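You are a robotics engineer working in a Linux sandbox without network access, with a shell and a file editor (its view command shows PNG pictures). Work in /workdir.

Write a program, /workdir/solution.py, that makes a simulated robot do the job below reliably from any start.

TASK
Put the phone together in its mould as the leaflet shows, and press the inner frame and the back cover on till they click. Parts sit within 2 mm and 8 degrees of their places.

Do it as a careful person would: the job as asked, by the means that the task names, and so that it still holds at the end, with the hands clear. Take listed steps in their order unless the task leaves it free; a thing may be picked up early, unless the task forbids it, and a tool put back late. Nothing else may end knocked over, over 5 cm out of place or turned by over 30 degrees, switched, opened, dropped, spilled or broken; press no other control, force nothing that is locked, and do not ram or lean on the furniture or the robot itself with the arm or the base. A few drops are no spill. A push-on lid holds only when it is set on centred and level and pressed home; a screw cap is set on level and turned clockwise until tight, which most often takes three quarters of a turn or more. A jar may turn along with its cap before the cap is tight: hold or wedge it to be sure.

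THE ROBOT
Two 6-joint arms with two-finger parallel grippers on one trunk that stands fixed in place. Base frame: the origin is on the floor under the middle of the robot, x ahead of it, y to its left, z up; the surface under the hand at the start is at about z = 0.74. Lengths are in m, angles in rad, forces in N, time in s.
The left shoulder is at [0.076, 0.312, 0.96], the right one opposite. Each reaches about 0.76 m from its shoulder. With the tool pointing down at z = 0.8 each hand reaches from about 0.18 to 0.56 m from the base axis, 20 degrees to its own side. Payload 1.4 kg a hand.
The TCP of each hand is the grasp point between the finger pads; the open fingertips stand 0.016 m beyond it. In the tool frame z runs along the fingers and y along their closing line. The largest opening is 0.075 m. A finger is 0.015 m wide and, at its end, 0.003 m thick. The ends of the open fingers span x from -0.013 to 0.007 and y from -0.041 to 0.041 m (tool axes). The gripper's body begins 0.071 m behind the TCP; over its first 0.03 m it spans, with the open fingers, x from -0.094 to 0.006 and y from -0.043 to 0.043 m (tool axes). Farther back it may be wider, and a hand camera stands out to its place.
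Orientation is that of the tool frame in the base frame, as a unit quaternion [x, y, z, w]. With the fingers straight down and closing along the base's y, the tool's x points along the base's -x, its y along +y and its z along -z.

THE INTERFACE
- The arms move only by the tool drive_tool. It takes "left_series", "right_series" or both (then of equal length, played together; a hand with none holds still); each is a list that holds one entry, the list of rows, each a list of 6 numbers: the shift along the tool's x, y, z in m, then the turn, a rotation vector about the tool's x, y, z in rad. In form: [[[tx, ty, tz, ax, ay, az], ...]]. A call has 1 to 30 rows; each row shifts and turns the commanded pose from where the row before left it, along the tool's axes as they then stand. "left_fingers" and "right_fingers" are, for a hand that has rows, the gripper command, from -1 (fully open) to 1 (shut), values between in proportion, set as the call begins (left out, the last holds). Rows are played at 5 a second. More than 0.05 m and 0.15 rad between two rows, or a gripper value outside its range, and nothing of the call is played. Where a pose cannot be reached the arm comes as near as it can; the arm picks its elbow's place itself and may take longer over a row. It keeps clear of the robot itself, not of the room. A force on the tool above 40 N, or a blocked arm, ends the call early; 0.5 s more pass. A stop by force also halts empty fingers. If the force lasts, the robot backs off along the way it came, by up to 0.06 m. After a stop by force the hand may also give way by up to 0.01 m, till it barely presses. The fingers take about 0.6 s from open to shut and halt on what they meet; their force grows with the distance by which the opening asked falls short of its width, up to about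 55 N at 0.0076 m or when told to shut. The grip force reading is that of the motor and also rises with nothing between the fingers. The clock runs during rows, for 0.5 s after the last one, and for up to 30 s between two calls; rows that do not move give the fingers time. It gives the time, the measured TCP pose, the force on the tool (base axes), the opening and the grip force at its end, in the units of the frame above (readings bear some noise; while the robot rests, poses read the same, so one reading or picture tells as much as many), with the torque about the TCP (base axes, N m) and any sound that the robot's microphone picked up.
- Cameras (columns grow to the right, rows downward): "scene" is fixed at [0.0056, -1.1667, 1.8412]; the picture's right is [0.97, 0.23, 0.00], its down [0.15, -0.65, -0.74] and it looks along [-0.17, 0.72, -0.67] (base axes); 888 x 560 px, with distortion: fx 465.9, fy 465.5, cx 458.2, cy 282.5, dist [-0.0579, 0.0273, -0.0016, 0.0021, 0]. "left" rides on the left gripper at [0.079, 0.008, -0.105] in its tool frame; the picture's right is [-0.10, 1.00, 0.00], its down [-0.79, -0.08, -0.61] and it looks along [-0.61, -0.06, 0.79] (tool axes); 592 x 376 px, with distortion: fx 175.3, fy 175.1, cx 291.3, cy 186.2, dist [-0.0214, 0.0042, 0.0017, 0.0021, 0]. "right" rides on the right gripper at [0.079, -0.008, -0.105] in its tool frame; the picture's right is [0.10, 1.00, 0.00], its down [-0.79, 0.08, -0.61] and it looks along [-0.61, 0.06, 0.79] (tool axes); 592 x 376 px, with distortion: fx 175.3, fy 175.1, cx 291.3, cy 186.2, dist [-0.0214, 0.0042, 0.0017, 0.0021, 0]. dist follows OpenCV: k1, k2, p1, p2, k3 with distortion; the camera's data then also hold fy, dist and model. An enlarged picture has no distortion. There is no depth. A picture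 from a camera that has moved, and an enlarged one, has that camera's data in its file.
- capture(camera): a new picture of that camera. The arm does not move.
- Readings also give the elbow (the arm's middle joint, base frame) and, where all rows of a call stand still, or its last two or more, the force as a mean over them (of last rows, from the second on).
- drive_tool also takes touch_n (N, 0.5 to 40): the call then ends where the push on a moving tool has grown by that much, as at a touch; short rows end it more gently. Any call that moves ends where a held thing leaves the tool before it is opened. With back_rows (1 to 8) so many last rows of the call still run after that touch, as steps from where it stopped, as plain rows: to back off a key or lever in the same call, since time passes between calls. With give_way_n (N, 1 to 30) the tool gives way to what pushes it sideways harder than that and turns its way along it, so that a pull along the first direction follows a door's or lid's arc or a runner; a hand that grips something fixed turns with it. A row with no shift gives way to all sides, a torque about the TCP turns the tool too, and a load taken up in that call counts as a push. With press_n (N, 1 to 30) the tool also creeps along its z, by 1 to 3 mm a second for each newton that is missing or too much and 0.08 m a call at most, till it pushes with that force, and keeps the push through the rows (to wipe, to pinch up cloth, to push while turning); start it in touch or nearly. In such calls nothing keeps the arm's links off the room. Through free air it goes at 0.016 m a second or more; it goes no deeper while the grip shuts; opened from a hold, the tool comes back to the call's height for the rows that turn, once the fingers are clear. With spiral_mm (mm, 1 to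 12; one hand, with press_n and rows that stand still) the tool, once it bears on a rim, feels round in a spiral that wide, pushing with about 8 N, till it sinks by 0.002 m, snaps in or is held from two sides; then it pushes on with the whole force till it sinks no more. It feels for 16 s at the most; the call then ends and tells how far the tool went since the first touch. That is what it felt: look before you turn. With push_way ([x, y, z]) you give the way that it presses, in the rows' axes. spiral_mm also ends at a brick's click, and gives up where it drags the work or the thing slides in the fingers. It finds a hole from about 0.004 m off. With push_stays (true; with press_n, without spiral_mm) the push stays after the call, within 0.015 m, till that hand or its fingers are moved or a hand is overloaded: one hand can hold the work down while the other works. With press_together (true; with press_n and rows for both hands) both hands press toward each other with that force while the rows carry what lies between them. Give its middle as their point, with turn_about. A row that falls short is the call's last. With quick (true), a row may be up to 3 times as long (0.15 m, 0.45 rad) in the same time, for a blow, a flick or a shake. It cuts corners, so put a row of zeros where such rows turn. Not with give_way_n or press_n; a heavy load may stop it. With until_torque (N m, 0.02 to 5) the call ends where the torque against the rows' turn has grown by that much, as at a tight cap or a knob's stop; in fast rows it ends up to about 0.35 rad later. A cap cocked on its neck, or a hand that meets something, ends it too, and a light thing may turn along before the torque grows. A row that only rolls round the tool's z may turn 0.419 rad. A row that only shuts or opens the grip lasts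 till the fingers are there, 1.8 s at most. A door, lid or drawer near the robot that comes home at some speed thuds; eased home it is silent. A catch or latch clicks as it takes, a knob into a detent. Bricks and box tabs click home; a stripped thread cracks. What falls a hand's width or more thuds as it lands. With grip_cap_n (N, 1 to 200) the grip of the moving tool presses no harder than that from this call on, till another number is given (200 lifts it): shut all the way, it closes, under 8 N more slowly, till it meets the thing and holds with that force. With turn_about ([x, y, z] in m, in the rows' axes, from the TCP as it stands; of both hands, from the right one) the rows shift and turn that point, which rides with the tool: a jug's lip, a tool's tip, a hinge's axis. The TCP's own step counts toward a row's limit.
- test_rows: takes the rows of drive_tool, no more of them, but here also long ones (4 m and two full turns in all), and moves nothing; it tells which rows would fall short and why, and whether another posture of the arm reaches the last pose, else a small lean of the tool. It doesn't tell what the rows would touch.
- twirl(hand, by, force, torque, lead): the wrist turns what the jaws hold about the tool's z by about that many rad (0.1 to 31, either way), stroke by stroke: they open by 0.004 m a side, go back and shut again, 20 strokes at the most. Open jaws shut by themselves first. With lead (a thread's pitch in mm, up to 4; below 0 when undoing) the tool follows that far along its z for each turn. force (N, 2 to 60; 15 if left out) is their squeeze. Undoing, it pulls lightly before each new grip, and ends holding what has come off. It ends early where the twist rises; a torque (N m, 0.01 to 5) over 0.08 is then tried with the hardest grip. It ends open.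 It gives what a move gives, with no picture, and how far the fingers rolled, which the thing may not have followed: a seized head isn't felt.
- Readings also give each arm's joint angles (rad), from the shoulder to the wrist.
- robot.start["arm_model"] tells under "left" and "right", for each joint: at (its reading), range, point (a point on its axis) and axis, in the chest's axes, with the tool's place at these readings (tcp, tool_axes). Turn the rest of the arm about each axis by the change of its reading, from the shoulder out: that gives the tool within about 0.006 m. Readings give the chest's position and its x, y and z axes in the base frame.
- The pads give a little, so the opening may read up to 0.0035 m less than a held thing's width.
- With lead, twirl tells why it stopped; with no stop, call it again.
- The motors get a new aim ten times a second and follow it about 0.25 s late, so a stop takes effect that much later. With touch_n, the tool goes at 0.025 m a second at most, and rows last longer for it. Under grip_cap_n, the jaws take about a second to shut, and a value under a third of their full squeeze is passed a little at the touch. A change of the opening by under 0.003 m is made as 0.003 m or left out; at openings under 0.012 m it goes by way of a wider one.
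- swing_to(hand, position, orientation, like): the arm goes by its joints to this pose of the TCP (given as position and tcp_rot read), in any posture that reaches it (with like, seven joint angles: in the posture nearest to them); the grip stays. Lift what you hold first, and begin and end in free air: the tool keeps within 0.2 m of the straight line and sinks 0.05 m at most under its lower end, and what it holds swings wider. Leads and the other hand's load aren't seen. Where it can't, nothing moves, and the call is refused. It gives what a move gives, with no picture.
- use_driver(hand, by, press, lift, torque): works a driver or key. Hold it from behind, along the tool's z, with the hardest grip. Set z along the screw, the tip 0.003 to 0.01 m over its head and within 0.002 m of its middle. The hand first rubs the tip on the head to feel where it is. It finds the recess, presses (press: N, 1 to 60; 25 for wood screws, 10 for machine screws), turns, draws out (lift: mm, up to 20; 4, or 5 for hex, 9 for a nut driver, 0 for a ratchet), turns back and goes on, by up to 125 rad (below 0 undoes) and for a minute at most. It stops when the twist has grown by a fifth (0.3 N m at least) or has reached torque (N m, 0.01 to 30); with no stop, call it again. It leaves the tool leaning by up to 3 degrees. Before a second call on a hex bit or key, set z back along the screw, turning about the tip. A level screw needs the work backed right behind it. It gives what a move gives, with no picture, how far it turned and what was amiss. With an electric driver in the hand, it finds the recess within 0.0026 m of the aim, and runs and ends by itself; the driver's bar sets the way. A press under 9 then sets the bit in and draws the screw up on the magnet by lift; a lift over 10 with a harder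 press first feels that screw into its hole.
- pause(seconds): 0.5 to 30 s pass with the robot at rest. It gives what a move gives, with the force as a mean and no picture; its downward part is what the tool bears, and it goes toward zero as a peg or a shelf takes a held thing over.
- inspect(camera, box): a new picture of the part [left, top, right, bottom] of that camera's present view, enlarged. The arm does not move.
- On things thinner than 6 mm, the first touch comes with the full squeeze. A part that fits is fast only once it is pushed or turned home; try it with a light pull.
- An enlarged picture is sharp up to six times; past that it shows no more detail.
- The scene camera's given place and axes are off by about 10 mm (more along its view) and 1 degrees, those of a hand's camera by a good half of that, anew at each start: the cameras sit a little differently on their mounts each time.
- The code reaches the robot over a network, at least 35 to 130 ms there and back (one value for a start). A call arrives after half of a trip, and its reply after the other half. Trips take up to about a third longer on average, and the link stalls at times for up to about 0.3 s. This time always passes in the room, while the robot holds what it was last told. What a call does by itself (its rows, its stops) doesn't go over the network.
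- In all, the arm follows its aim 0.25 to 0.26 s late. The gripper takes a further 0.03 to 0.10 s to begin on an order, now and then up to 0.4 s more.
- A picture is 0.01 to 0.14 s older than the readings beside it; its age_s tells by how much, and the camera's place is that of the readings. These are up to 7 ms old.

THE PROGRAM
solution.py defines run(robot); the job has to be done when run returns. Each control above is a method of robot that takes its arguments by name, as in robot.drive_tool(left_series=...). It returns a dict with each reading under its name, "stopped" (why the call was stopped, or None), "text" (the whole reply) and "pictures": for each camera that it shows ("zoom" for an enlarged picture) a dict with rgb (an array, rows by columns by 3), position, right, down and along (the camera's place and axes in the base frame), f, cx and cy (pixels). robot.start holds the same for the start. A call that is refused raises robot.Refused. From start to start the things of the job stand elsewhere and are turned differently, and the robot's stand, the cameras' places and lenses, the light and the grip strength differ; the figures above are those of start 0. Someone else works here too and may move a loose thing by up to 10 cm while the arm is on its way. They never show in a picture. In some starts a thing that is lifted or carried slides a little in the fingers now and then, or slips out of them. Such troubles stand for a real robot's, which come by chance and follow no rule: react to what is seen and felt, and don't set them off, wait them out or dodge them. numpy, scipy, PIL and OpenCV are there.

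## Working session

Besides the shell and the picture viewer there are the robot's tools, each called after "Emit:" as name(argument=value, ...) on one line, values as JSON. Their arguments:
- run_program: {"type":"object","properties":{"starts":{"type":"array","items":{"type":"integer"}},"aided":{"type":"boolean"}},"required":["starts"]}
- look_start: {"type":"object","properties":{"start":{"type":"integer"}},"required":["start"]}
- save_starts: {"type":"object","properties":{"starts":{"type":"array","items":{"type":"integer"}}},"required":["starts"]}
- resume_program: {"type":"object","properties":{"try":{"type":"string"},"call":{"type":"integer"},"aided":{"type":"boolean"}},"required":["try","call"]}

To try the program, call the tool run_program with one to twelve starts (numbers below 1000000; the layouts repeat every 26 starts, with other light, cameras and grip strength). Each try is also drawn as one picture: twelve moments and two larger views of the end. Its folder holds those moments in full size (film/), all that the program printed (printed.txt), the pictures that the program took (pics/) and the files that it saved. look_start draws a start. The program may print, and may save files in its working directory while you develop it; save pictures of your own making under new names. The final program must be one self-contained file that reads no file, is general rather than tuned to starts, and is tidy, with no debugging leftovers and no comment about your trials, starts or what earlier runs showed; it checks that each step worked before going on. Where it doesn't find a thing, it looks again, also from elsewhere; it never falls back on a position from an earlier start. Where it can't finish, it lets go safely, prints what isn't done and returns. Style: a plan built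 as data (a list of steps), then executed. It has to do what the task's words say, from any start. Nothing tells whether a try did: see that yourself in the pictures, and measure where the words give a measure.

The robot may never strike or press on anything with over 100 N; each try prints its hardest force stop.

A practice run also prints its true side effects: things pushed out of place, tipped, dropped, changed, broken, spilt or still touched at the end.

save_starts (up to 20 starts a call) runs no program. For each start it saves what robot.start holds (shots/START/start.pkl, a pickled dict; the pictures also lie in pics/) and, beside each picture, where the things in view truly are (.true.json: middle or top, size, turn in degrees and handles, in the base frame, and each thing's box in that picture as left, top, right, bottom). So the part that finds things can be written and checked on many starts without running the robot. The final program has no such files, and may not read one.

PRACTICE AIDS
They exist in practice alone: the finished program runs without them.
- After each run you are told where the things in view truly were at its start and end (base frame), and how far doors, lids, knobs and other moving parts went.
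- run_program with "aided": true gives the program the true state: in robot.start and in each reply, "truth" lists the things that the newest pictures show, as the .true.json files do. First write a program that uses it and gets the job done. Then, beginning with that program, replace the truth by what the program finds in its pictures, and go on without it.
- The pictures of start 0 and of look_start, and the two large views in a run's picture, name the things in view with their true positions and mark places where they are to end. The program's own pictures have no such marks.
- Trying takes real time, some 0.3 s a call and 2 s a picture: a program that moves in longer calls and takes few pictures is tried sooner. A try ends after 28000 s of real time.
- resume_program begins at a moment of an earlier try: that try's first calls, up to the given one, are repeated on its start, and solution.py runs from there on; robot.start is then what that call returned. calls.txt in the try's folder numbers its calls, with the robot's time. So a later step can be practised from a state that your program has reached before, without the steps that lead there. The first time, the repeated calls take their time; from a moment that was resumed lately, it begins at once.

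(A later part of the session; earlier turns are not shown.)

```bash
cd /workdir; cat src/50_bench.py src/60_job.py
```

```text
# ---------------------------------------------------------------- the bench as the cameras see it

def raised(T, height):
    return pose((0, 0, height)) @ T


def levelled(T, z):
    return flat(*T[:2, 3], z, yaw_of(T))


def narrowing(reach, least=0.4):
    """The reaches for a fit that begins with this one."""
    return [*np.geomspace(max(reach, 0.8), least, int(np.log(max(reach, 0.8) / least) / 0.45) + 2), least]


class Bench:
    """Keeps track of the arms, the mould and the parts."""
    TRANSIT = 21.0    # the height at which the fingertips pass over everything on the mat

    def __init__(self, robot):
        self.robot, self.belief = robot, Belief()
        self.poses = self.belief.poses
        self.belief.put("mat", np.eye(4), np.zeros(6))
        self.mats = self.find_mats()
        self.arms = [Arm(robot, side, self.mats[0]) for side in ("right", "left")]
        self.active, self.mould_known, self.was_low = None, False, False
        self.loose, self.fitted, self.stands = set(), set(), {}
        self.held, self.in_hand = None, None    # the part in the active hand and its pose in the tool's frame

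    @property
    def mould(self):
        return self.poses["mould"]

    def seat(self, part):
        return self.mould @ part.seat

    def over_mould(self, point, margin=0.0):
        return self.mould_known and (np.abs(carry(inv(self.mould), point)[:2]) < (75 + margin, 34 + margin)).all()

    def part_solids(self, without=None):
        poses = {**{part: self.seat(part) for part in self.fitted}, **{part: self.poses[part] for part in self.loose}}
        return [part.solid @ inv(T) for part, T in poses.items() if part is not without]

    def obstacles(self, without=None):
        return GROUND + list(self.stands.values()) + placed(WALLS + GUIDES, self.mould) + self.part_solids(without)

    # -- taking bearings

    def find_mats(self):
        """Rough work frames from the first pictures, the likeliest first."""
        found = []
        for name, data in self.robot.start["pictures"].items():
            eye = from_axes([data["right"], data["down"], data["along"]], 1000 * np.array(data["position"]))
            solids = [] if name == "scene" else placed(hand_solids(WIDEST), inv(camera_mount(name)))
            found.append(Sight([Picture(data)], inv(eye), solids).locate(
                MAT_EDGE, MAT_PAINT, np.array([450.0, 0]), 420, 740 - TABLE, np.arange(-np.pi, 0, 3 * DEG), 0.08)[0])
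        return [f.T for f in sorted(found, key=lambda f: -f.share)]

    def acquire(self, arm):
        """Finds the mat with this arm's camera, and how that camera sits."""
        known, calibrated = [other.errors.frame() for other in self.arms if other.sighted], False
        for point, frame in itertools.product(((0, 0), (70, -40), (-70, -40), (0, 60)), known + self.mats):
            arm.errors = Errors(arm.chain, frame)
            arm.go(self.viewpoint(arm, point, 150))
            calibrated = calibrated or arm.calibrate()
            arm.fingers(WIDEST)
            eye = inv(arm.tool @ arm.mount)
            sight = Sight([arm.picture(carry(eye, area(-330, 330, -220, 220, MAT)))], eye, arm.solids)
            rough = sight.locate(MAT_EDGE, MAT_PAINT, np.zeros(2), 150, 0, np.arange(-20, 21) * DEG, 0.12)[0].T
            starts = [rough @ pose((x, y, 0)) for x in range(-70, 71, 35) for y in (-35, 0, 35)] + [np.eye(4)]
            found = max((sight.fit(MAT_EDGE, T, [30, 30, 10, 0.04, 0.04, 0.1], narrowing(25, 0.8), grain=0.5)
                         for T in starts), key=lambda f: f.count)
            if calibrated and found.share > 0.85 and found.count > 150:
                arm.errors, arm.sighted = Errors(arm.chain, levelled(frame @ found.T, frame[2, 3])), True
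                self.belief.reset(arm, Errors.DOUBT)
                self.belief.expect(arm, "mat")
                self.belief.learn(arm, "mat", arm.mount @ eye @ found.T, found.doubt)
                return
        raise Trouble("the mat was not found")

    def unhidden(self, model, T, eye, without=None):
        """What of a model at T neither the guides nor the parts hide from the eye."""
        points = carry(T, model.seen_from(carry(inv(T), eye)))
        guides = placed(GUIDES, self.mould) if self.mould_known else []
        return model[~hidden(points, eye, guides, -0.3) & ~hidden(points, eye, self.part_solids(without), 0.7)]

    def observe(self, sight, thing, model, reach, grain=0.1, share=0.5, search=True):
        """Corrects the belief and the sight by a thing that shows within reach of where it is due, if it does."""
        arm, T = self.active, self.poses[thing]
        model = self.unhidden(model, T, sight.eye, thing)
        if len(model.cues) < 12:
            return False
        doubt, start = self.belief.expect(arm, thing), T
        if search:
            spread = np.sqrt(np.diag(doubt))
            reach = max(3 * spread[:3].max(), reach)
            start = sight.search(model, T, reach, 3 * spread[5], max(reach / 8, 0.3))
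            reach = min(reach / 2, 0.5 + model.radius / 20, 2.5)
        found = sight.fit(model, start, doubt, narrowing(reach, 0.45), T, grain)
        if found.share < share or found.count < min(len(model.cues) / 4, 30):
            return False
        self.belief.learn(arm, thing, arm.mount @ sight.T @ found.T, found.doubt)
        sight.T = inv(arm.tool @ arm.mount)
        return True

    def sight(self, model, T, details):
        """Pictures of as much of a model as is in view, and of some sets of points enlarged."""
        arm = self.active
        eye, solids = inv(arm.tool @ arm.mount), arm.solids
        if self.held:
            solids = solids + placed([hull(self.held.box(0.8))], inv(arm.mount) @ self.in_hand)
        points = carry(eye @ T, model.corners[:, 0])
        points = points[arm.in_view(points)]
        if len(points) < 25:
            raise Trouble("the camera has nothing to take its bearings from")
        return Sight([arm.picture(p, 6) for p in [points] + [carry(eye, d) for d in details]], eye, solids)

    def look(self, *details, target=None, reach=2.0):
        """Takes the active hand's bearings from the mould or the mat, and from a part that lies within reach of its pose."""
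        arm = self.active
        self.belief.blur(arm, arm.errors.drift(arm.q))
        middle = self.poses[target][:3, 3] if target else arm.tip
        by_mould = self.over_mould(middle, 17) and arm.tip[2] < 80
        if target:
            details = [carry(self.poses[target], target.box(reach + 2))]
        if self.mould_known:
            low = by_mould and arm.tip[2] < self.TRANSIT - 6
            self.belief.blur("mould", np.array([1, 1, 0, 0, 0, 0.007]) * (0.3 if low or self.was_low else 0.02))
            self.was_low = low
        if by_mould:
            sight = self.sight(MOULD, self.mould, details)
            if not self.observe(sight, "mould", MOULD, 5):
                self.mould_known = False
                raise Trouble("the mould is not where it was")
            self.observe(sight, "mould", CHASSIS, 0.7, search=False)
            self.observe(sight, "mat", MAT_EDGE, 1, 0.5, 0.7, search=False)
        else:
            sight = self.sight(MAT_EDGE, np.eye(4), details)
            if not self.observe(sight, "mat", MAT_EDGE, 5, 0.5):
                raise Trouble("the mat was not made out")
            if self.mould_known:
                self.observe(sight, "mould", MOULD, 2, 0.2, 0.65)
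            self.observe(sight, "mat", RULER, 1.2, 0.2, 0.7, search=False)
        if target:
            self.belief.blur(target, (0.1, 0.1, 0, 0, 0, 0.002))
            if not self.observe(sight, target, target.marks if self.over_mould(middle) else target.edges, reach, 0.15):
                raise Trouble(f"the {target.name} is not where it was")
        sight.solids = arm.solids
        return sight

    def suppose(self, part, T, shift, height, tilt, turn):
        """Starts afresh on a part's pose, with these doubts."""
        self.belief.put(part, T, [shift, shift, height, tilt, tilt, turn if part.symmetry else 0])

    # -- getting about

    def use(self, arm):
        if arm is not self.active:
            self.park()
            self.active = arm
        if not arm.sighted:
            self.acquire(arm)
        return arm

    def park(self):
        arm, self.active = self.active, None
        if arm:
            if arm.sighted:
                self.rise(arm, 70)
            rest = arm.chain.solve(pose((250, np.sign(arm.chain.points[0, 1]) * 440, 970)) @ DOWN)
            arm.follow(arm.path(arm.at, rest, 40))

    def rise(self, arm, height):
        """Straight up, till the fingertips are at least at this height."""
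        if arm.tip[2] < height - 3:
            first = [raised(arm.tool, k) for k in (1.5, 4, 8) if arm.tip[2] + k < min(height - 2, 18)]
            arm.go(*map(arm.within_reach, first + [raised(arm.tool, height - arm.tip[2])]), step=15)

    def travel(self, goal):
        """Up, across and down to a tool pose."""
        arm = self.active
        tip = carry(goal, (0, 0, TIP))
        if np.linalg.norm(tip[:2] - arm.tip[:2]) > 6 or np.linalg.norm(twist(inv(goal) @ arm.tool)[3:]) > 0.1:
            self.rise(arm, self.TRANSIT)
            arm.go(arm.within_reach(raised(goal, max(self.TRANSIT - tip[2], 0))))
            if tip[2] >= self.TRANSIT - 3:
                return
        arm.go(goal, step=7)

    def viewpoint(self, arm, point, height):
        """A tool pose with the fingertips at about this height from which the camera has a clear view of a point."""
        axis = carry(inv(arm.errors.frame()), arm.chain.points[0])[:2]
        out = np.array(point[:2]) - axis
        distance = np.clip(np.linalg.norm(out) - 0.38 * (height + 121) + 79, 200, 420)
        tilt = max(np.arctan2(np.linalg.norm(out) - distance + 79, height + 121) - 21 * DEG, 0)
        above = flat(*(axis + unit(out) * distance), height + TIP, np.arctan2(out[1], out[0]))
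        return arm.within_reach(above @ pose(turn=(0, -0.8 * tilt, 0)) @ DOWN)

    def nearest_arm(self, point):
        frame = next((arm.errors.frame() for arm in self.arms if arm.sighted), self.mats[0])
        return min(self.arms, key=lambda arm: np.linalg.norm((carry(frame, (*point[:2], 0)) - arm.chain.points[0])[:2])
                   - 40 * (arm is self.active))

    # -- finding things

    def survey(self, x, y):
        """A sight of the bench round a point, with that point. It also finds the mould, if that is wanted and there."""
        arm = self.active if self.held else self.use(self.nearest_arm((x, y)))
        self.travel(self.viewpoint(arm, (x, y), 150))
        if not self.held:
            arm.fingers(WIDEST)
        sight = self.look(*[area(x, x + 115 * a, y, y + 125 * b, PEDESTAL, 2) for a, b in CORNERS])
        if not self.mould_known:
            self.spot_mould(sight, np.array([x, y], float))
        return sight, np.array([x, y], float)

    def spot_mould(self, sight, middle):
        fits, doubt = [], [10, 10, 1, 0.005, 0.005, 0.1]
        rough = sight.locate(PLATE, PLATE_PAINT, middle, 170, 0, np.arange(-np.pi / 2, np.pi / 2, 2 * DEG), 0.3)[0].T
        for T in (rough, rough @ flat(0, 0, 0, np.pi)):
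            T = sight.fit(MOULD, T, doubt, narrowing(5, 0.8)).T
            fits.append(sight.fit(MOULD + CHASSIS, T, doubt, (0.7, 0.5, 0.4)))
        if "mould" in self.poses:
            best = max(fits, key=lambda f: np.cos(yaw_of(f.T) - yaw_of(self.mould)))
        else:
            best = max(fits, key=lambda f: f.count)
        if best.count > 150:
            self.belief.put("mould", levelled(best.T, 0), [3, 3, 0, 0, 0, 0.02])
            self.mould_known = self.observe(sight, "mould", MOULD, 2, 0.2, 0.6)

    def find_mould(self):
        for spot in ((0, 0), (-90, -30), (90, -30), (0, 70), (0, -90)):
            if not self.mould_known:
                self.survey(*spot)
        if not self.mould_known:
            raise Trouble("the mould was not found")

    def candidates(self, part, surveys, turn):
        """Where the part may lie, away from the other parts, the likeliest first."""
        model, found, others = part.edges, [], self.part_solids(part)
        scale = np.clip(30 / model.radius, 0.5, 1.8)
        step, turn = 1.5 / scale / model.radius, min(turn, np.pi / part.symmetry) if part.symmetry else 0
        yaws = yaw_of(self.mould) + np.arange(-turn, turn + step / 2, step)
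        paint = part.paint + [(BLUE, ring(part.size[0] + 7, part.size[1] + 7, 0))]
        for (sight, middle), corner in itertools.product(surveys, CORNERS):
            found += [(sight, f) for f in sight.locate(model, paint, middle + 60 * np.array(corner), 62, PEDESTAL, yaws, scale)]
        found = [(sight, f) for sight, f in found if not others or not lift_over(f.T[None, :3, 3], others, 2, 0)]
        fits, doubt = [], [3, 3, 0.5, 0.005, 0.005, 0.05 if part.symmetry else 1e-4]
        for sight, rough in sorted(found, key=lambda pair: -pair[1].share)[:8]:
            start = sight.search(model, rough.T, 1 / scale + 1, 2 * doubt[5], 0.3)
            fine = sight.fit(model, start, doubt, narrowing(1), rough.T)
            fits.append(Fit(fine.T, (rough.share + fine.share) / 2))
        return sorted(fits, key=lambda f: -f.share)

    def find(self, parts, *rounds):
        """Looks for parts from one set of spots after the other. Gives those that were not found."""
        missing, surveys = sorted(parts, key=lambda part: -np.prod(part.size)), []
        for spots in rounds:
            surveys += [self.survey(*spot) for spot in spots]
            self.find_mould()
            for turn in (12 * DEG, np.pi):
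                for part in missing:
                    found = self.candidates(part, surveys, turn)
                    if found and found[0].share > 0.58:
                        self.suppose(part, levelled(found[0].T, PEDESTAL), 1.5, 0, 0, 0.04)
                        self.loose.add(part)
                missing = [part for part in missing if part not in self.loose]
            if not missing:
                break
        return missing

    def examine(self, part, reach):
        """Measures a part from two sides."""
        middle = self.poses[part][:3, 3]
        if not self.active or np.linalg.norm(self.active.tip[:2] - middle[:2]) > max(part.size) / 2 + 8:
            self.travel(self.viewpoint(self.use(self.nearest_arm(middle)), middle, self.TRANSIT + 10))
        arm = self.active
        self.rise(arm, self.TRANSIT)
        arm.fingers(WIDEST)
        first = unit(self.look(target=part, reach=reach).eye - middle)

        def worth(T):
            eye, marks = T @ arm.mount, part.marks.thinned(30)
            shown = self.unhidden(marks, self.poses[part], eye[:3, 3], part).corners[:, 0]
            share = arm.in_view(carry(inv(eye) @ self.poses[part], shown)).sum() / len(marks.cues)
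            ray = unit(eye[:3, 3] - middle)
            return share * ray[2] * min(np.linalg.norm(ray - first), 0.45) * (arm.room(T) > 0.03)
        ways = [(70 * np.cos(a), 70 * np.sin(a), 0) for a in np.arange(0, 360, 30) * DEG]
        self.travel(max((pose(way) @ arm.tool for way in ways), key=worth))
        self.look(target=part, reach=reach / 2)
        return self.poses[part]


# ---------------------------------------------------------------- handling the parts

@dataclass
class Grip:
    """In a part's frame: spot, level between the fingertips with y across the jaws, and the tool's pose there."""
    spot: np.ndarray
    tool: np.ndarray
    width: float
    depth: float
    cost: float
    arm: Arm = None


def leaning(pitch, roll=0.0, width=0.0):
    """A tool pose over the origin that leans forward and aside, with no fingertip ending above it."""
    return (pose((8 * np.sin(pitch), 0, FRONT * np.sin(pitch) - width / 2 * abs(np.sin(roll))), (roll, 0, 0))
            @ pose(turn=(0, -pitch, 0)) @ pose((0, 0, TIP)) @ DOWN)


def grips(part):
    """All ways of taking a part, each with how awkward it is."""
    for (rank, (x, y, *size, low, top)), quarter in itertools.product(enumerate(part.holds), range(4)):
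        length, width = size[quarter % 2], size[1 - quarter % 2]
        if width > WIDEST - 4.5 or rank and quarter % 2 == 0:
            continue
        for pitch, roll in itertools.product(range(0, 37, 3), (0, -2, 2, -4, 4) if width > 50 else (0,)):
            lean = leaning(pitch * DEG, roll * DEG, width)
            for share in np.linspace(-0.4, 0.4, 9):
                spot = flat(x, y, low, quarter * np.pi / 2) @ pose((share * length, 0, 0))
                cost = 0.12 * pitch + 0.5 * abs(roll) + 6 * abs(share) + (width > 69) + 4 * rank
                yield Grip(spot, spot @ lean, width, top - low, cost)


class Hands(Bench):
    HOVER = 2.6    # how far above its seat a part is let go, if the fingers have room
    SPARE = 4.0    # the least by which the fingers open wider than a part that they go for

    def lift_at_seat(self, part, tool, width, solids):
        """How far above its seat the fingers can open round a part. tool: their pose in the part's frame."""
        return max(lift_over(carry(self.seat(part) @ tool, finger_points(width, width + 2.5)), solids, 0.6, 0.6), self.HOVER)

    def lying(self, part):
        """The pose of a loose part without its tilt."""
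        return levelled(self.poses[part], self.poses[part][2, 3])

    def lift_at_part(self, part, grip, spare, solids):
        points = finger_points(grip.width, min(grip.width + spare, WIDEST))
        return lift_over(carry(self.lying(part) @ grip.tool, points), solids, 0.5, 0.35)

    def choose_grip(self, part):
        options, solids = [], self.obstacles(part)
        for grip in grips(part):
            lift = self.lift_at_part(part, grip, self.SPARE, solids)
            if grip.depth - lift > 0.6:
                grip.spot, grip.tool = raised(grip.spot, lift), raised(grip.tool, lift)
                grip.cost += 4 * lift + self.lift_at_seat(part, grip.tool, grip.width, solids)
                options.append(grip)
        best = Grip(None, None, 0, 0, np.inf)
        for grip, arm in itertools.product(sorted(options, key=lambda grip: grip.cost), self.arms):
            if grip.cost >= best.cost:
                break
            room = np.inf
            for T, height in itertools.product((self.lying(part), self.seat(part)), (15, 0)):
                room = min(room, arm.room(raised(T @ grip.tool, height))) if room > 0.03 else room
            cost = grip.cost + 8 * max(0.25 - room, 0) + 0.3 * (arm is not self.active)
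            if room > 0.03 and cost < best.cost:
                best = replace(grip, cost=cost, arm=arm)
        if not best.arm:
            raise Trouble(f"the {part.name} is out of reach")
        return best

    def pick(self, part, grip):
        arm, tips, solids = self.use(grip.arm), inv(grip.tool) @ grip.spot, self.obstacles(part)
        self.travel(raised(self.lying(part) @ grip.tool, self.TRANSIT - (self.lying(part) @ grip.spot)[2, 3]))
        spare = next((s for s in (10, 7) if self.lift_at_part(part, grip, s + 3, solids) < 0.1), self.SPARE)
        arm.fingers(min(grip.width + spare, WIDEST))
        self.look(target=part, reach=5)
        tolerance = np.array([0.7, 0.6, 0.3, min(0.6 / (grip.width + 5), 1.5 * DEG), 1.5 * DEG, min(1.5 / grip.width, 1.5 * DEG)])
        for height in (7, 0):
            goal = raised(self.lying(part) @ grip.spot, height)
            arm.go(goal @ inv(tips), step=4)
            arm.settle(goal, tips, tolerance * (2 if height else 1))
            self.look(target=part)
        for _ in range(8):
            goal = self.lying(part) @ grip.spot
            if np.abs(arm.miss(goal, tips) / tolerance).max() < 1.4:
                break
            arm.settle(goal, tips, tolerance)
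            self.look(target=part)
        T = self.poses[part]
        arm.grip()
        if abs(arm.opening - grip.width + 0.6) > 1.5:
            raise Trouble(f"the fingers did not shut on the {part.name}")
        self.suppose(part, T, 1.5, 0.05, 0.01, 0.04)
        self.look(target=part, reach=3)
        self.held, self.in_hand = part, inv(arm.tool) @ self.poses[part]
        self.loose.remove(part)
        self.rise(arm, self.TRANSIT)
        self.see_held()

    def see_held(self):
        """Takes bearings, and makes sure of how the part sits in the fingers."""
        arm, part = self.active, self.held
        sight = self.look(carry(arm.tool @ self.in_hand, part.box(3)))
        T = arm.tool @ self.in_hand
        doubt = [1, 1, 0.02, 0.003, 0.003, 0.02 if part.symmetry else 1e-4]
        found = sight.fit(part.edges, sight.search(part.edges, T, 2, 0, 0.3), doubt, narrowing(0.8), T)
        if found.share < 0.4:
            raise Trouble(f"the {part.name} has slipped")
        return found

    def place(self, grip):
        arm, part = self.active, self.held
        self.travel(raised(self.seat(part), self.TRANSIT - (part.seat @ grip.spot)[2, 3]) @ inv(self.in_hand))
        self.see_held()
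        height = self.lift_at_seat(part, inv(self.in_hand), grip.width, self.obstacles(part))
        tolerance = np.r_[0.25, 0.25, 0.6, np.clip(1.2 / np.array(part.size[1::-1]), 0.4 * DEG, 2 * DEG),
                          np.clip(0.4 / max(part.size), 0.2 * DEG, 2 * DEG)]
        for above in (4, 0):
            goal = raised(self.seat(part), height + above)
            arm.go(goal @ inv(self.in_hand), step=2 + above / 2)
            arm.settle(goal, self.in_hand, tolerance * (1 + above / 2))
            self.see_held()
        for _ in range(10):
            goal = raised(self.seat(part), height)
            if np.abs(arm.miss(goal, self.in_hand) / tolerance).max() < 1.5:
                break
            arm.settle(goal, self.in_hand, tolerance)
            self.see_held()
        arm.fingers(np.ceil(grip.width + 2))
        self.held = None
        self.fitted.add(part)

    def offset(self, part):
        """Measures a part in the mould: its pose relative to its seat."""
        self.suppose(part, self.seat(part), 1, 1, min(2 / min(part.size[:2]), 0.15), min(1 / max(part.size), 0.06))
        T = self.examine(part, 3)
        return inv(self.seat(part)) @ T

    def press(self, part):
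        options = []
        for arm, quarter, pitch in itertools.product(self.arms, (0, 2), range(0, 31, 3)):
            T = flat(0, 0, part.size[2], quarter * np.pi / 2) @ leaning(pitch * DEG)
            room = min(arm.room(raised(self.seat(part) @ T, height)) for height in (0, 12))
            options.append((0.12 * pitch + 8 * max(0.35 - room, 0) + 0.3 * (arm is not self.active) + 99 * (room < 0), arm, T))
        _, arm, T = min(options, key=lambda option: option[0])
        self.use(arm)
        self.travel(raised(self.seat(part) @ T, 13))
        arm.fingers(part.size[1] - 4.5)
        for _ in range(3):
            self.look()
            goal = raised(self.seat(part) @ T, 4)
            if np.abs(arm.miss(goal, np.eye(4))[:3]).max() < 0.8:
                break
            arm.go(goal, step=3)
            arm.settle(goal, np.eye(4), np.array([0.6, 0.6, 0.6, 0.015, 0.03, 0.02]))
        arm.go(raised(self.seat(part) @ T, 0.5), step=1.5)
        snapped = arm.push(carry(self.seat(part), (0, 0, part.size[2])), (16, 24, 30, 36))
        self.rise(arm, self.TRANSIT)
        return snapped


def run(robot):
    bench = Hands(robot)
    for arm in bench.arms:
        arm.take_aim(arm.q)
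        bench.active = arm
        bench.park()
    parts = INNER_PARTS + [FRAME, COVER]
    bench.find(parts, [(0, 0), (-140, 0), (140, 0)])
    for part in parts:
        try:
            grip = bench.choose_grip(part)
            bench.pick(part, grip)
            bench.place(grip)
            bench.offset(part)
            if part in (FRAME, COVER):
                bench.press(part)
                bench.offset(part)
        except Trouble:
            bench.held = None
            bench.active.fingers(min(bench.active.opening + 5, WIDEST))
            bench.rise(bench.active, 21)
            bench.find_mould()
    bench.park()
```

```bash
cd /workdir; cat src/90_dev.py dev/build.py; ls dev exp runs
```

```text
import pickle, time, traceback, copy, base64, zlib
np.set_printoptions(precision=2, suppress=True, linewidth=220)
D6 = np.array([1, 1, 1, 1 / DEG, 1 / DEG, 1 / DEG])
LOG, LOOKS, CALLS, FITS, BENCH, PENDING = [], [], [0], [None], [None], []


def show(w):
    if isinstance(w, (float, np.floating)):
        return "%.2f" % w
    if isinstance(w, np.ndarray) and w.shape == (6,):
        return "[" + " ".join("%.2f" % v for v in w * D6) + "]"
    if isinstance(w, (list, tuple)):
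        return "(" + " ".join(show(v) for v in w) + ")"
    if isinstance(w, Part):
        return w.name
    return str(w)


def note(*words):
    LOG.append(" ".join(show(w) for w in words))
    with open("log.txt", "a") as f:
        f.write(LOG[-1] + "\n")


def around(cls, name):
    def deco(f):
        if hasattr(cls, name):
            inner = getattr(cls, name)
            setattr(cls, name, lambda self, *a, **k: f(lambda: inner(self, *a, **k), self, *a, **k))
    return deco


@around(Sight, "fit")
def _(call, self, model, *a, **k):
    found = call()
    FITS[0] = (model, found, self.T.copy())
    return found


@around(Bench, "__init__")
def _(call, self, robot):
    BENCH[0] = self
    call()


@around(Bench, "sight")
def _(call, self, *a):
    sight, arm = call(), self.active
    LOOKS.append(dict(T=sight.T.copy(), solids=sight.solids, pictures=[
        dict(f=p.f, cx=p.centre[0], cy=p.centre[1], png=cv2.imencode(".jpg", p.rgb.astype(np.uint8), [cv2.IMWRITE_JPEG_QUALITY, 96, cv2.IMWRITE_JPEG_SAMPLING_FACTOR, cv2.IMWRITE_JPEG_SAMPLING_FACTOR_444])[1]) for p in sight.pictures],
        mount=arm.mount, side=arm.side, opening=arm.opening, q=arm.q, aim=arm.aim, held=self.held and self.held.name, in_hand=self.in_hand,
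        fits=[], fitted=[p.name for p in self.fitted], call=CALLS[0]))
    return sight


def keep_fit(name, ok=True):
    if FITS[0] and LOOKS:
        model, found, eye = FITS[0]
        LOOKS[-1]["fits"].append(dict(name=name, ok=ok, model={k: v.astype(np.float32) if v.dtype == float else v for k, v in vars(model).items()} if name not in ("mat", "mould") else None,
                                      found=vars(found), eye=eye))


@around(Bench, "observe")
def _(call, self, sight, thing, model, *a, **k):
    FITS[0] = None
    before = self.poses[thing]
    ok = call()
    name = "rul" if model is RULER else "cha" if model is CHASSIS else show(thing)[:3]
    if FITS[0]:
        keep_fit(show(thing), ok)
        f = FITS[0][1]
        PENDING.append("%s%s %.2f/%d" % ("" if ok else "!", name, f.share, f.count) + (" " + show(twist(self.poses[thing] if ok else f.T)) if isinstance(thing, Part) else ""))
    return ok


@around(Bench, "look")
def _(call, self, *a, **k):
    arm = self.active
    before, mould = arm.tip, self.poses.get("mould")
    PENDING.clear()
    try:
        return call()
    finally:
        moved = np.linalg.norm((self.mould - mould)[:2, 3]) if mould is not None else 0
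        if LOOKS:
            LOOKS[-1].update(tool=arm.tool, mould=self.poses.get("mould"))
        note(f"  L{len(LOOKS) - 1}{arm.side[0]} t{arm.reply['time_s']:.0f} c{CALLS[0]} tip", arm.tip.round(1), "d", (arm.tip - before).round(1), *PENDING, "mould moved %.1f" % moved if moved > .3 else "")


@around(Bench, "acquire")
def _(call, self, arm):
    call()
    note("acquire", arm.side, twist(inv(camera_mount(arm.side)) @ arm.mount), twist(arm.errors.frame()), "c", CALLS[0])


@around(Bench, "spot_mould")
def _(call, self, *a):
    call()
    note("MOULD", self.mould_known, twist(self.mould) if self.mould_known else "")


@around(Bench, "candidates")
def _(call, self, part, surveys, turn):
    found = call()
    note("cand", part, [(f.share, *f.T[:2, 3], yaw_of(f.T) / DEG) for f in found[:3]])
    return found


@around(Hands, "choose_grip")
def _(call, self, part):
    t = time.process_time()
    grip = call()
    lean = twist(inv(grip.spot) @ grip.tool @ DOWN) * D6
    note("PICK", part, grip.arm.side, "spot", twist(grip.spot), "roll/pitch", lean[3:5].round(0), "cost", grip.cost, "cpu", time.process_time() - t, "c", CALLS[0])
    self.dev_grip = (part, grip)
    return grip


@around(Arm, "grip")
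def _(call, self):
    b = BENCH[0]
    part, grip = b.dev_grip
    miss = -self.miss(b.lying(part) @ grip.spot, inv(grip.tool) @ grip.spot)
    call()
    note("  CLOSED at", miss, "opening", self.opening, "of", grip.width, "force", self.reply[self.side + "_gripper_force"])


@around(Arm, "fingers")
def _(call, self, opening):
    b = BENCH[0]
    if b.held and b.active is self:
        note("  RELEASE", b.held, -self.miss(b.seat(b.held), b.in_hand), "c", CALLS[0])
    call()


@around(Arm, "settle")
def _(call, self, *a, **k):
    t, c = self.reply["time_s"], CALLS[0]
    ok = call()
    if not ok:
        note("  settle failed", self.reply["time_s"] - t, CALLS[0] - c, self.miss(*a[:2]))
    return ok


@around(Arm, "push")
def _(call, self, *a):
    c = CALLS[0]
    ok = call()
    note("  PUSH", ok, self.sounds, "calls", CALLS[0] - c)
    return ok


@around(Hands, "see_held")
def _(call, self, *a, **k):
    before = self.in_hand
    try:
        return call()
    finally:
        if self.held and FITS[0]:
            f, arm = FITS[0][1], self.active
            keep_fit("held")
            note("     held %.2f/%d" % (f.share, f.count), arm.opening, "moved", twist(inv(arm.tool @ before) @ f.T), "to seat", twist(inv(self.seat(self.held)) @ arm.tool @ self.in_hand))


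@around(Hands, "pick")
def _(call, self, part, grip):
    call()
    note("  IN HAND", twist(inv(grip.spot) @ inv(self.in_hand) @ inv(grip.tool) @ grip.spot))


@around(Hands, "offset")
def _(call, self, part):
    T = call()
    sd = np.sqrt(np.diag(self.belief.P[self.belief.slots[part], self.belief.slots[part]]))
    note("  OFFSET", part, twist(T), "sd", sd[2:].round(3), "c", CALLS[0])
    return T


def trouble_init(self, text):
    Exception.__init__(self, text)
    note("TROUBLE", text, "c", CALLS[0])


Trouble.__init__ = trouble_init


class Counting:
    def __init__(self, robot):
        self.robot, self.start, self.Refused = robot, robot.start, robot.Refused

    def __getattr__(self, name):
        def call(**arguments):
            CALLS[0] += 1
            reply = getattr(self.robot, name)(**arguments)
            if reply.get("heard"):
                note("  HEARD", reply["heard"], "c", CALLS[0])
            return reply
        return call


def all_parts():
    return {p.name: p for p in INNER_PARTS + [FRAME, COVER]}


class Saver(pickle.Pickler):
    def persistent_id(self, x):
        if isinstance(x, Counting):
            return "robot"
        if isinstance(x, Part):
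            return "part:" + x.name
        if isinstance(x, type) and globals().get(x.__name__) is x and x.__module__ == Part.__module__:
            return "class:" + x.__name__


def save_state(bench, tag=""):
    for arm in bench.arms:
        arm.reply = {k: v for k, v in arm.reply.items() if k != "pictures"}
        arm.lens = dict(arm.lens, rgb=np.zeros(arm.lens["rgb"].shape[:2] + (0,), np.uint8))
    with open(f"state_{CALLS[0]}.pkl", "wb") as f:
        Saver(f, 2).dump(bench)
    note("STATE", tag, CALLS[0])


@around(Hands, "choose_grip")
def _(call, self, part):
    save_state(self, part.name)
    return call()


def load_state(robot, data, calls):
    import io

    class Loader(pickle.Unpickler):
        def persistent_load(self, x):
            return robot if x == "robot" else all_parts()[x[5:]] if x.startswith("part:") else globals()[x[6:]]
    CALLS[0] = calls
    BENCH[0] = Loader(io.BytesIO(zlib.decompress(base64.b64decode(data)))).load()
    return BENCH[0]


STATE, plain_run, EXPERIMENT = None, run, None


def run(robot):
    robot = Counting(robot)
    try:
        if STATE:
            EXPERIMENT(load_state(robot, *STATE))
        else:
            plain_run(robot)
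    except Exception:
        note(traceback.format_exc())
    finally:
        note("END calls", CALLS[0], "cpu", time.process_time())
        pickle.dump(LOOKS, open("looks.pkl", "wb"))
        print("\n".join(l[:90] for l in LOG if l.startswith(("TROUBLE", "Traceback")))[-400:])
"""build.py [exp.py] [run call] : builds solution.py for development"""
import sys,glob,base64,zlib
a=sys.argv[1:]
s=''.join(open(f).read() for f in sorted(glob.glob('/workdir/src/*.py')))
if a and a[0].endswith('.py'): s+='\n\n'+open(a.pop(0)).read()
if a:
    d=open(glob.glob(f'/workdir/runs/{a[0]}*/state_{a[1]}.pkl')[0],'rb').read()
    s+=f'\nSTATE = ({base64.b64encode(zlib.compress(d))!r}, {a[1]})\n'
open('/workdir/solution.py','w').write(s)
compile(s,'solution.py','exec')
print(len(s))
dev:
build.py
common.py
ex_a.py
exhead.py
exhead2.py
f0.py
f1.py
fingT.pkl
geo0.py
geo1.py
geo2.py
geo3.py
geo4.py
h1.py
h2.py
j1.py
j2.py
kin.py
l1.py
l2.py
m1.py
m2.py
m3.py
m4.py
m5.py
m6.py
mont.py
p0.py
p1.py
p2.py
p3.py
plan.py
poses0.pkl
poses1.pkl
poses2.pkl
poses3.pkl
poses4.pkl
reach.py
refine.py
src_ctx2
t1.py
t10.py
t2.py
t3.py
t4.py
t5.py
t6.py
t7.py
t8.py
t9.py
v.py

exp:
e1.py

runs:
002_start1
004_start0
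005_start0
006_start4
007_start4
008_start5
008_start8
009_start5
010_start5
011_start5
012_start5
012_start8
013_start8
014_start5
015_start5
015_start8
016_start8
017_start8
018_start8
019_start8
020_start18
020_start3
020_start5
020_start9
```

```bash
cd /workdir; cat dev/j1.py dev/j2.py exp/e1.py; ls runs/01[0-3]*; tail -n 60 runs/012_start5/solution.py 2>/dev/null | head -80
```

```text
from common import *
log=pickle.load(open(sys.argv[1],'rb'));n=int(sys.argv[2])
st=pickle.load(open(f'shots/{n}/start.pkl','rb'));ch=Chain(st,'right');q0=log[0][1]
def Q(r):
    T=pose(1000*np.array(r['right_position']));T[:3,:3]=Rotation.from_quat(r['right_tcp_rot']).as_matrix()
    a=np.array(r['right_joint angles'])[ch.JOINTS];return a,ch.solve(T,a)
for tag,q,r in log[int(sys.argv[3]):int(sys.argv[4])]:
    a,s=Q(r);print('%-9s'%tag,(q-q0)/DEG,'ang',(a-q0)/DEG,'ik',(s-q0)/DEG,r['right_force'])
print(r)
from common import *
log=pickle.load(open(sys.argv[1],'rb'));n=int(sys.argv[2])
st=pickle.load(open(f'shots/{n}/start.pkl','rb'));ch=Chain(st,'right');q0=log[0][1]
K=np.array([80,80,80,10,10,10.])
for tag,q,r in log[int(sys.argv[3]):int(sys.argv[4])]:
    a=np.array(r['right_joint angles'])[ch.JOINTS];T,J=ch.with_slopes(a)
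    tau=J[:3].T@np.array(r['right_force'])/1000+J[3:].T@np.array(r['right_moment'])
    A=ch.forward(q);B=A.copy();B[:3,3]=np.round(B[:3,3]);qa=ch.solve(B,q)
    print('%-9s'%tag,((q-q0)/DEG)[:4],'round',((qa-q0)/DEG)[:4],'ang',((a-q0)/DEG)[:4],'est',((a-tau/K-q0)/DEG)[:4],A[:3,3])
def see_loose(self, part, reach):
    T = self.loose[part]
    sight = self.look(self.box(part, T, reach))
    found = max((self.measure(sight, part, raised(T, h), r, [3, 3, 3, 0.01, 0.01, 0.05]) for r in (reach, 1) for h in (-2, 0, 2)), key=lambda f: f.count)
    note("  part", found.share, found.count, twist(found.T))
    self.loose[part] = found.T


Hands.see_loose = see_loose


def push(bench, point, forces, opening=0):
    arm = bench.active
    arm.fingers(opening)
    best = None
    for quarter in (0, 2):
        T = bench.mould @ flat(*point, quarter * np.pi / 2) @ pose((-0.7, 0, TIP)) @ DOWN
        if best is None or arm.room(T) > arm.room(best) + 0.1:
            best = T
    bench.travel(raised(best, 14))
    bench.look(by_mould=True)
    arm.go(raised(best, 3), step=3)
    arm.settle(raised(best, 3), np.eye(4), np.array([0.7, 0.7, 0.7, 0.03, 0.03, 0.03]))
    bench.look(by_mould=True)
    arm.go(raised(best, -0.5), step=1.5)
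    bench.look(by_mould=True)
    q0, rest = arm.q, arm.aim
    T, slopes = arm.chain.with_slopes(q0 + arm.errors.offsets(q0, arm.errors.x))
    F = np.array([0, 0, -1.0])
    torque = slopes.T @ np.r_[F, np.cross(T[:3, :3] @ (0, 0, TIP), F)]
    last = 0
    for f in forces:
        aims = [q0 + arm.slack.mean(0) + torque * k / arm.STIFFNESS for k in np.linspace(last, f, 5)[1:]]
        last = f
        arm.drive(aims + aims[-1:] * 2)
        note("PUSH", point, f, "tip", arm.tip.round(2), "dq", (arm.q - q0) * DEG / D6 / DEG / DEG * np.array([1, 1, 1, 1, 1, 1]), "F", arm.reply[arm.side + "_force"], {k: v for k, v in arm.reply.items() if not k.startswith(("left", "right", "chest", "pictures", "text"))})
        note("    ", [l for l in arm.reply["text"].split("\n") if not l.startswith(("left", "right", "chest", "time"))])
    arm.drive([q0 + arm.slack.mean(0) + torque * k / arm.STIFFNESS for k in np.linspace(last, 0, 6)[1:]])
    bench.rise(arm, 28)


def see(bench, part):
    seat = bench.mould @ part.seat
    sight = bench.look(bench.box(part, seat, 4), by_mould=True)
    found = bench.measure(sight, part, seat, 3, [0.3, 0.3, 2, 0.03, 0.03, 0.005])
    note("  SEEN", part.name, found.share, found.count, twist(inv(seat) @ found.T))


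def run(robot):
    try:
        robot = Counting(robot)
        bench = load_state(robot, *STATE)
        part = FRAME
        top = part.place[2] + part.size[2]
        for point, opening in [((50, 0, top), 0), ((-58, 0, top), 0), ((0, 0, top), 63)]:
            push(bench, point, (8, 16, 24, 32), opening)
            bench.active.fingers(WIDEST)
            see(bench, part)
        save_state(bench)
        part = COVER
        grip = bench.choose_grip(part)
        note("PICK", part.name, grip.arm.side, twist(grip.spot), np.arccos(-grip.tool[2, 2]) / DEG, grip.cost)
        bench.pick(part, grip)
        bench.place(grip)
        save_state(bench)
        top = part.place[2] + part.size[2]
        for point in [(0, 0, top), (55, -10, top), (-58, 0, top)]:
            push(bench, point, (8, 16, 24, 32))
            bench.active.fingers(WIDEST)
            see(bench, part)
    except Exception:
        note(traceback.format_exc())
    finally:
        save_looks()
        print(LOG[-1][-300:])
runs/010_start5:
calls.txt
ex.pkl
film
film.png
pics
printed.txt
solution.py

runs/011_start5:
calls.txt
ex.pkl
film
film.png
pics
printed.txt
solution.py

runs/012_start5:
calls.txt
ex.pkl
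film
film.png
pics
printed.txt
solution.py

runs/012_start8:
calls.txt
ex.pkl
film
film.png
pics
printed.txt
solution.py

runs/013_start8:
calls.txt
ex.pkl
film
film.png
pics
printed.txt
solution.py
        bearing, way = np.arctan2(out[1], out[0]), np.sign(self.axes[0, 2])
        return np.array([bearing * way, 0.9, 1.2, 1.0, np.pi / 2, wrap(bearing - yaw_of(T) - np.pi) * way])

    def solve(self, goal, q=None):
        """Joint angles for a tool pose, or None if it is out of reach."""
        q = self.guess(goal) if q is None else np.array(q, float)
        weights = np.array([1, 1, 1, 200, 200, 200])
        for _ in range(25):
            T, slopes = self.with_slopes(q)
            turn = cv2.Rodrigues(goal[:3, :3] @ T[:3, :3].T)[0].ravel()
            miss = np.r_[goal[:3, 3] - T[:3, 3], turn] * weights
            if np.abs(miss).max() < 0.005:
                return q
            slopes = slopes * weights[:, None]
            step = np.linalg.solve(slopes.T @ slopes + np.eye(6), slopes.T @ miss)
            q = q + step / max(1, np.abs(step).max() / 0.4)
        return None

    def room(self, q):
        """How far (rad) a posture is from the joints' ends and from a stretched elbow."""
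        return -1.0 if q is None else min((q - self.low).min(), (self.high - q).min(), q[2] - 0.3)


import pickle
np.set_printoptions(precision=2,suppress=True,linewidth=200)
def read_cam(c): return from_axes([c['right'],c['down'],c['along']],1000*np.array(c['position']))
def read_tool(r,h):
    T=pose(1000*np.array(r[h+'_position']));T[:3,:3]=Rotation.from_quat(r[h+'_tcp_rot']).as_matrix();return T
DOWN=pose(turn=(0,np.pi,0))
class Y:
    def __init__(s,robot,h):
        s.robot=robot;s.h=h;s.ch=Chain(robot.start,h);s.cmd=read_tool(robot.start,h);s.log=[];s.pic=robot.start['pictures'][h]
        s.mount=inv(s.cmd)@read_cam(s.pic)
    def path(s,Ts,still=1,step=30,**k):
        rows=[]
        for T in Ts:
            d=twist(inv(s.cmd)@T);n=int(max(1,np.ceil(np.linalg.norm(d[:3])/step),np.ceil(np.linalg.norm(d[3:])/.12)));A=s.cmd
            for i in range(1,n+1):
                B=A@pose(d[:3]*i/n,d[3:]*i/n);e=twist(inv(s.cmd)@B);rows.append([*map(float,e[:3]/1000),*map(float,e[3:])]);s.cmd=B
        r=s.robot.drive_tool(**{s.h+'_series':[rows+[[0]*6]*still]},**k);s.r=r
        return r
    def zoom(s,P,z):
        c=s.pic;d=carry(inv(read_tool(s.r,s.h)@s.mount),P)
        u=c['cx']+c['f']*d[0]/d[2];v=c['cy']+c['f']*d[1]/d[2]
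        w,hh=296/z,188/z;u=np.clip(u,w,592-w);v=np.clip(v,hh,376-hh)
        return s.robot.inspect(camera=s.h,box=[int(u-w),int(v-hh),int(u+w),int(v+hh)])['pictures']['zoom']
def run(robot):
    y=Y(robot,'right');log=[];E=np.eye(6)*DEG
    def rec(tag,q,r): log.append((tag,q.copy(),{k:v for k,v in r.items() if k not in('pictures','text')}))
    def go(tag,q): rec(tag,q,y.path([y.ch.forward(q)],still=0))
    for T in (flat(380,-120,835)@DOWN,flat(480,-20,835,-0.0)@pose(turn=(0,-.25,0))@DOWN):
        q0=y.ch.solve(T);go('go',q0)
        for a in (2,-1.6,1.3,-1.1,.9,-.7,.5,0): go('dither',q0+a*np.array([.5,1,.7,.8,.6,.5])*DEG)
        for j,d in enumerate((.35,.9,.5,.7,.55)):
            for s in(1,-1):
                base=np.array(y.r['right_joint angles'])[y.ch.JOINTS][j]
                for u in(.5,.8,1.1,1.4):
                    q=q0.copy();q[j]=base+s*u*d*DEG;go(f'set {j}',q);y.r=robot.pause(seconds=5);rec(f'wait {j}',q,y.r)
            go('back',q0)
    pickle.dump(log,open('ex.pkl','wb'))
```

```bash
cd /workdir; head -c 5000 runs/012_start5/printed.txt; echo; head -c 5000 runs/011_start5/printed.txt; echo; head -c 3000 runs/010_start5/printed.txt
```

```text
(no output)
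```

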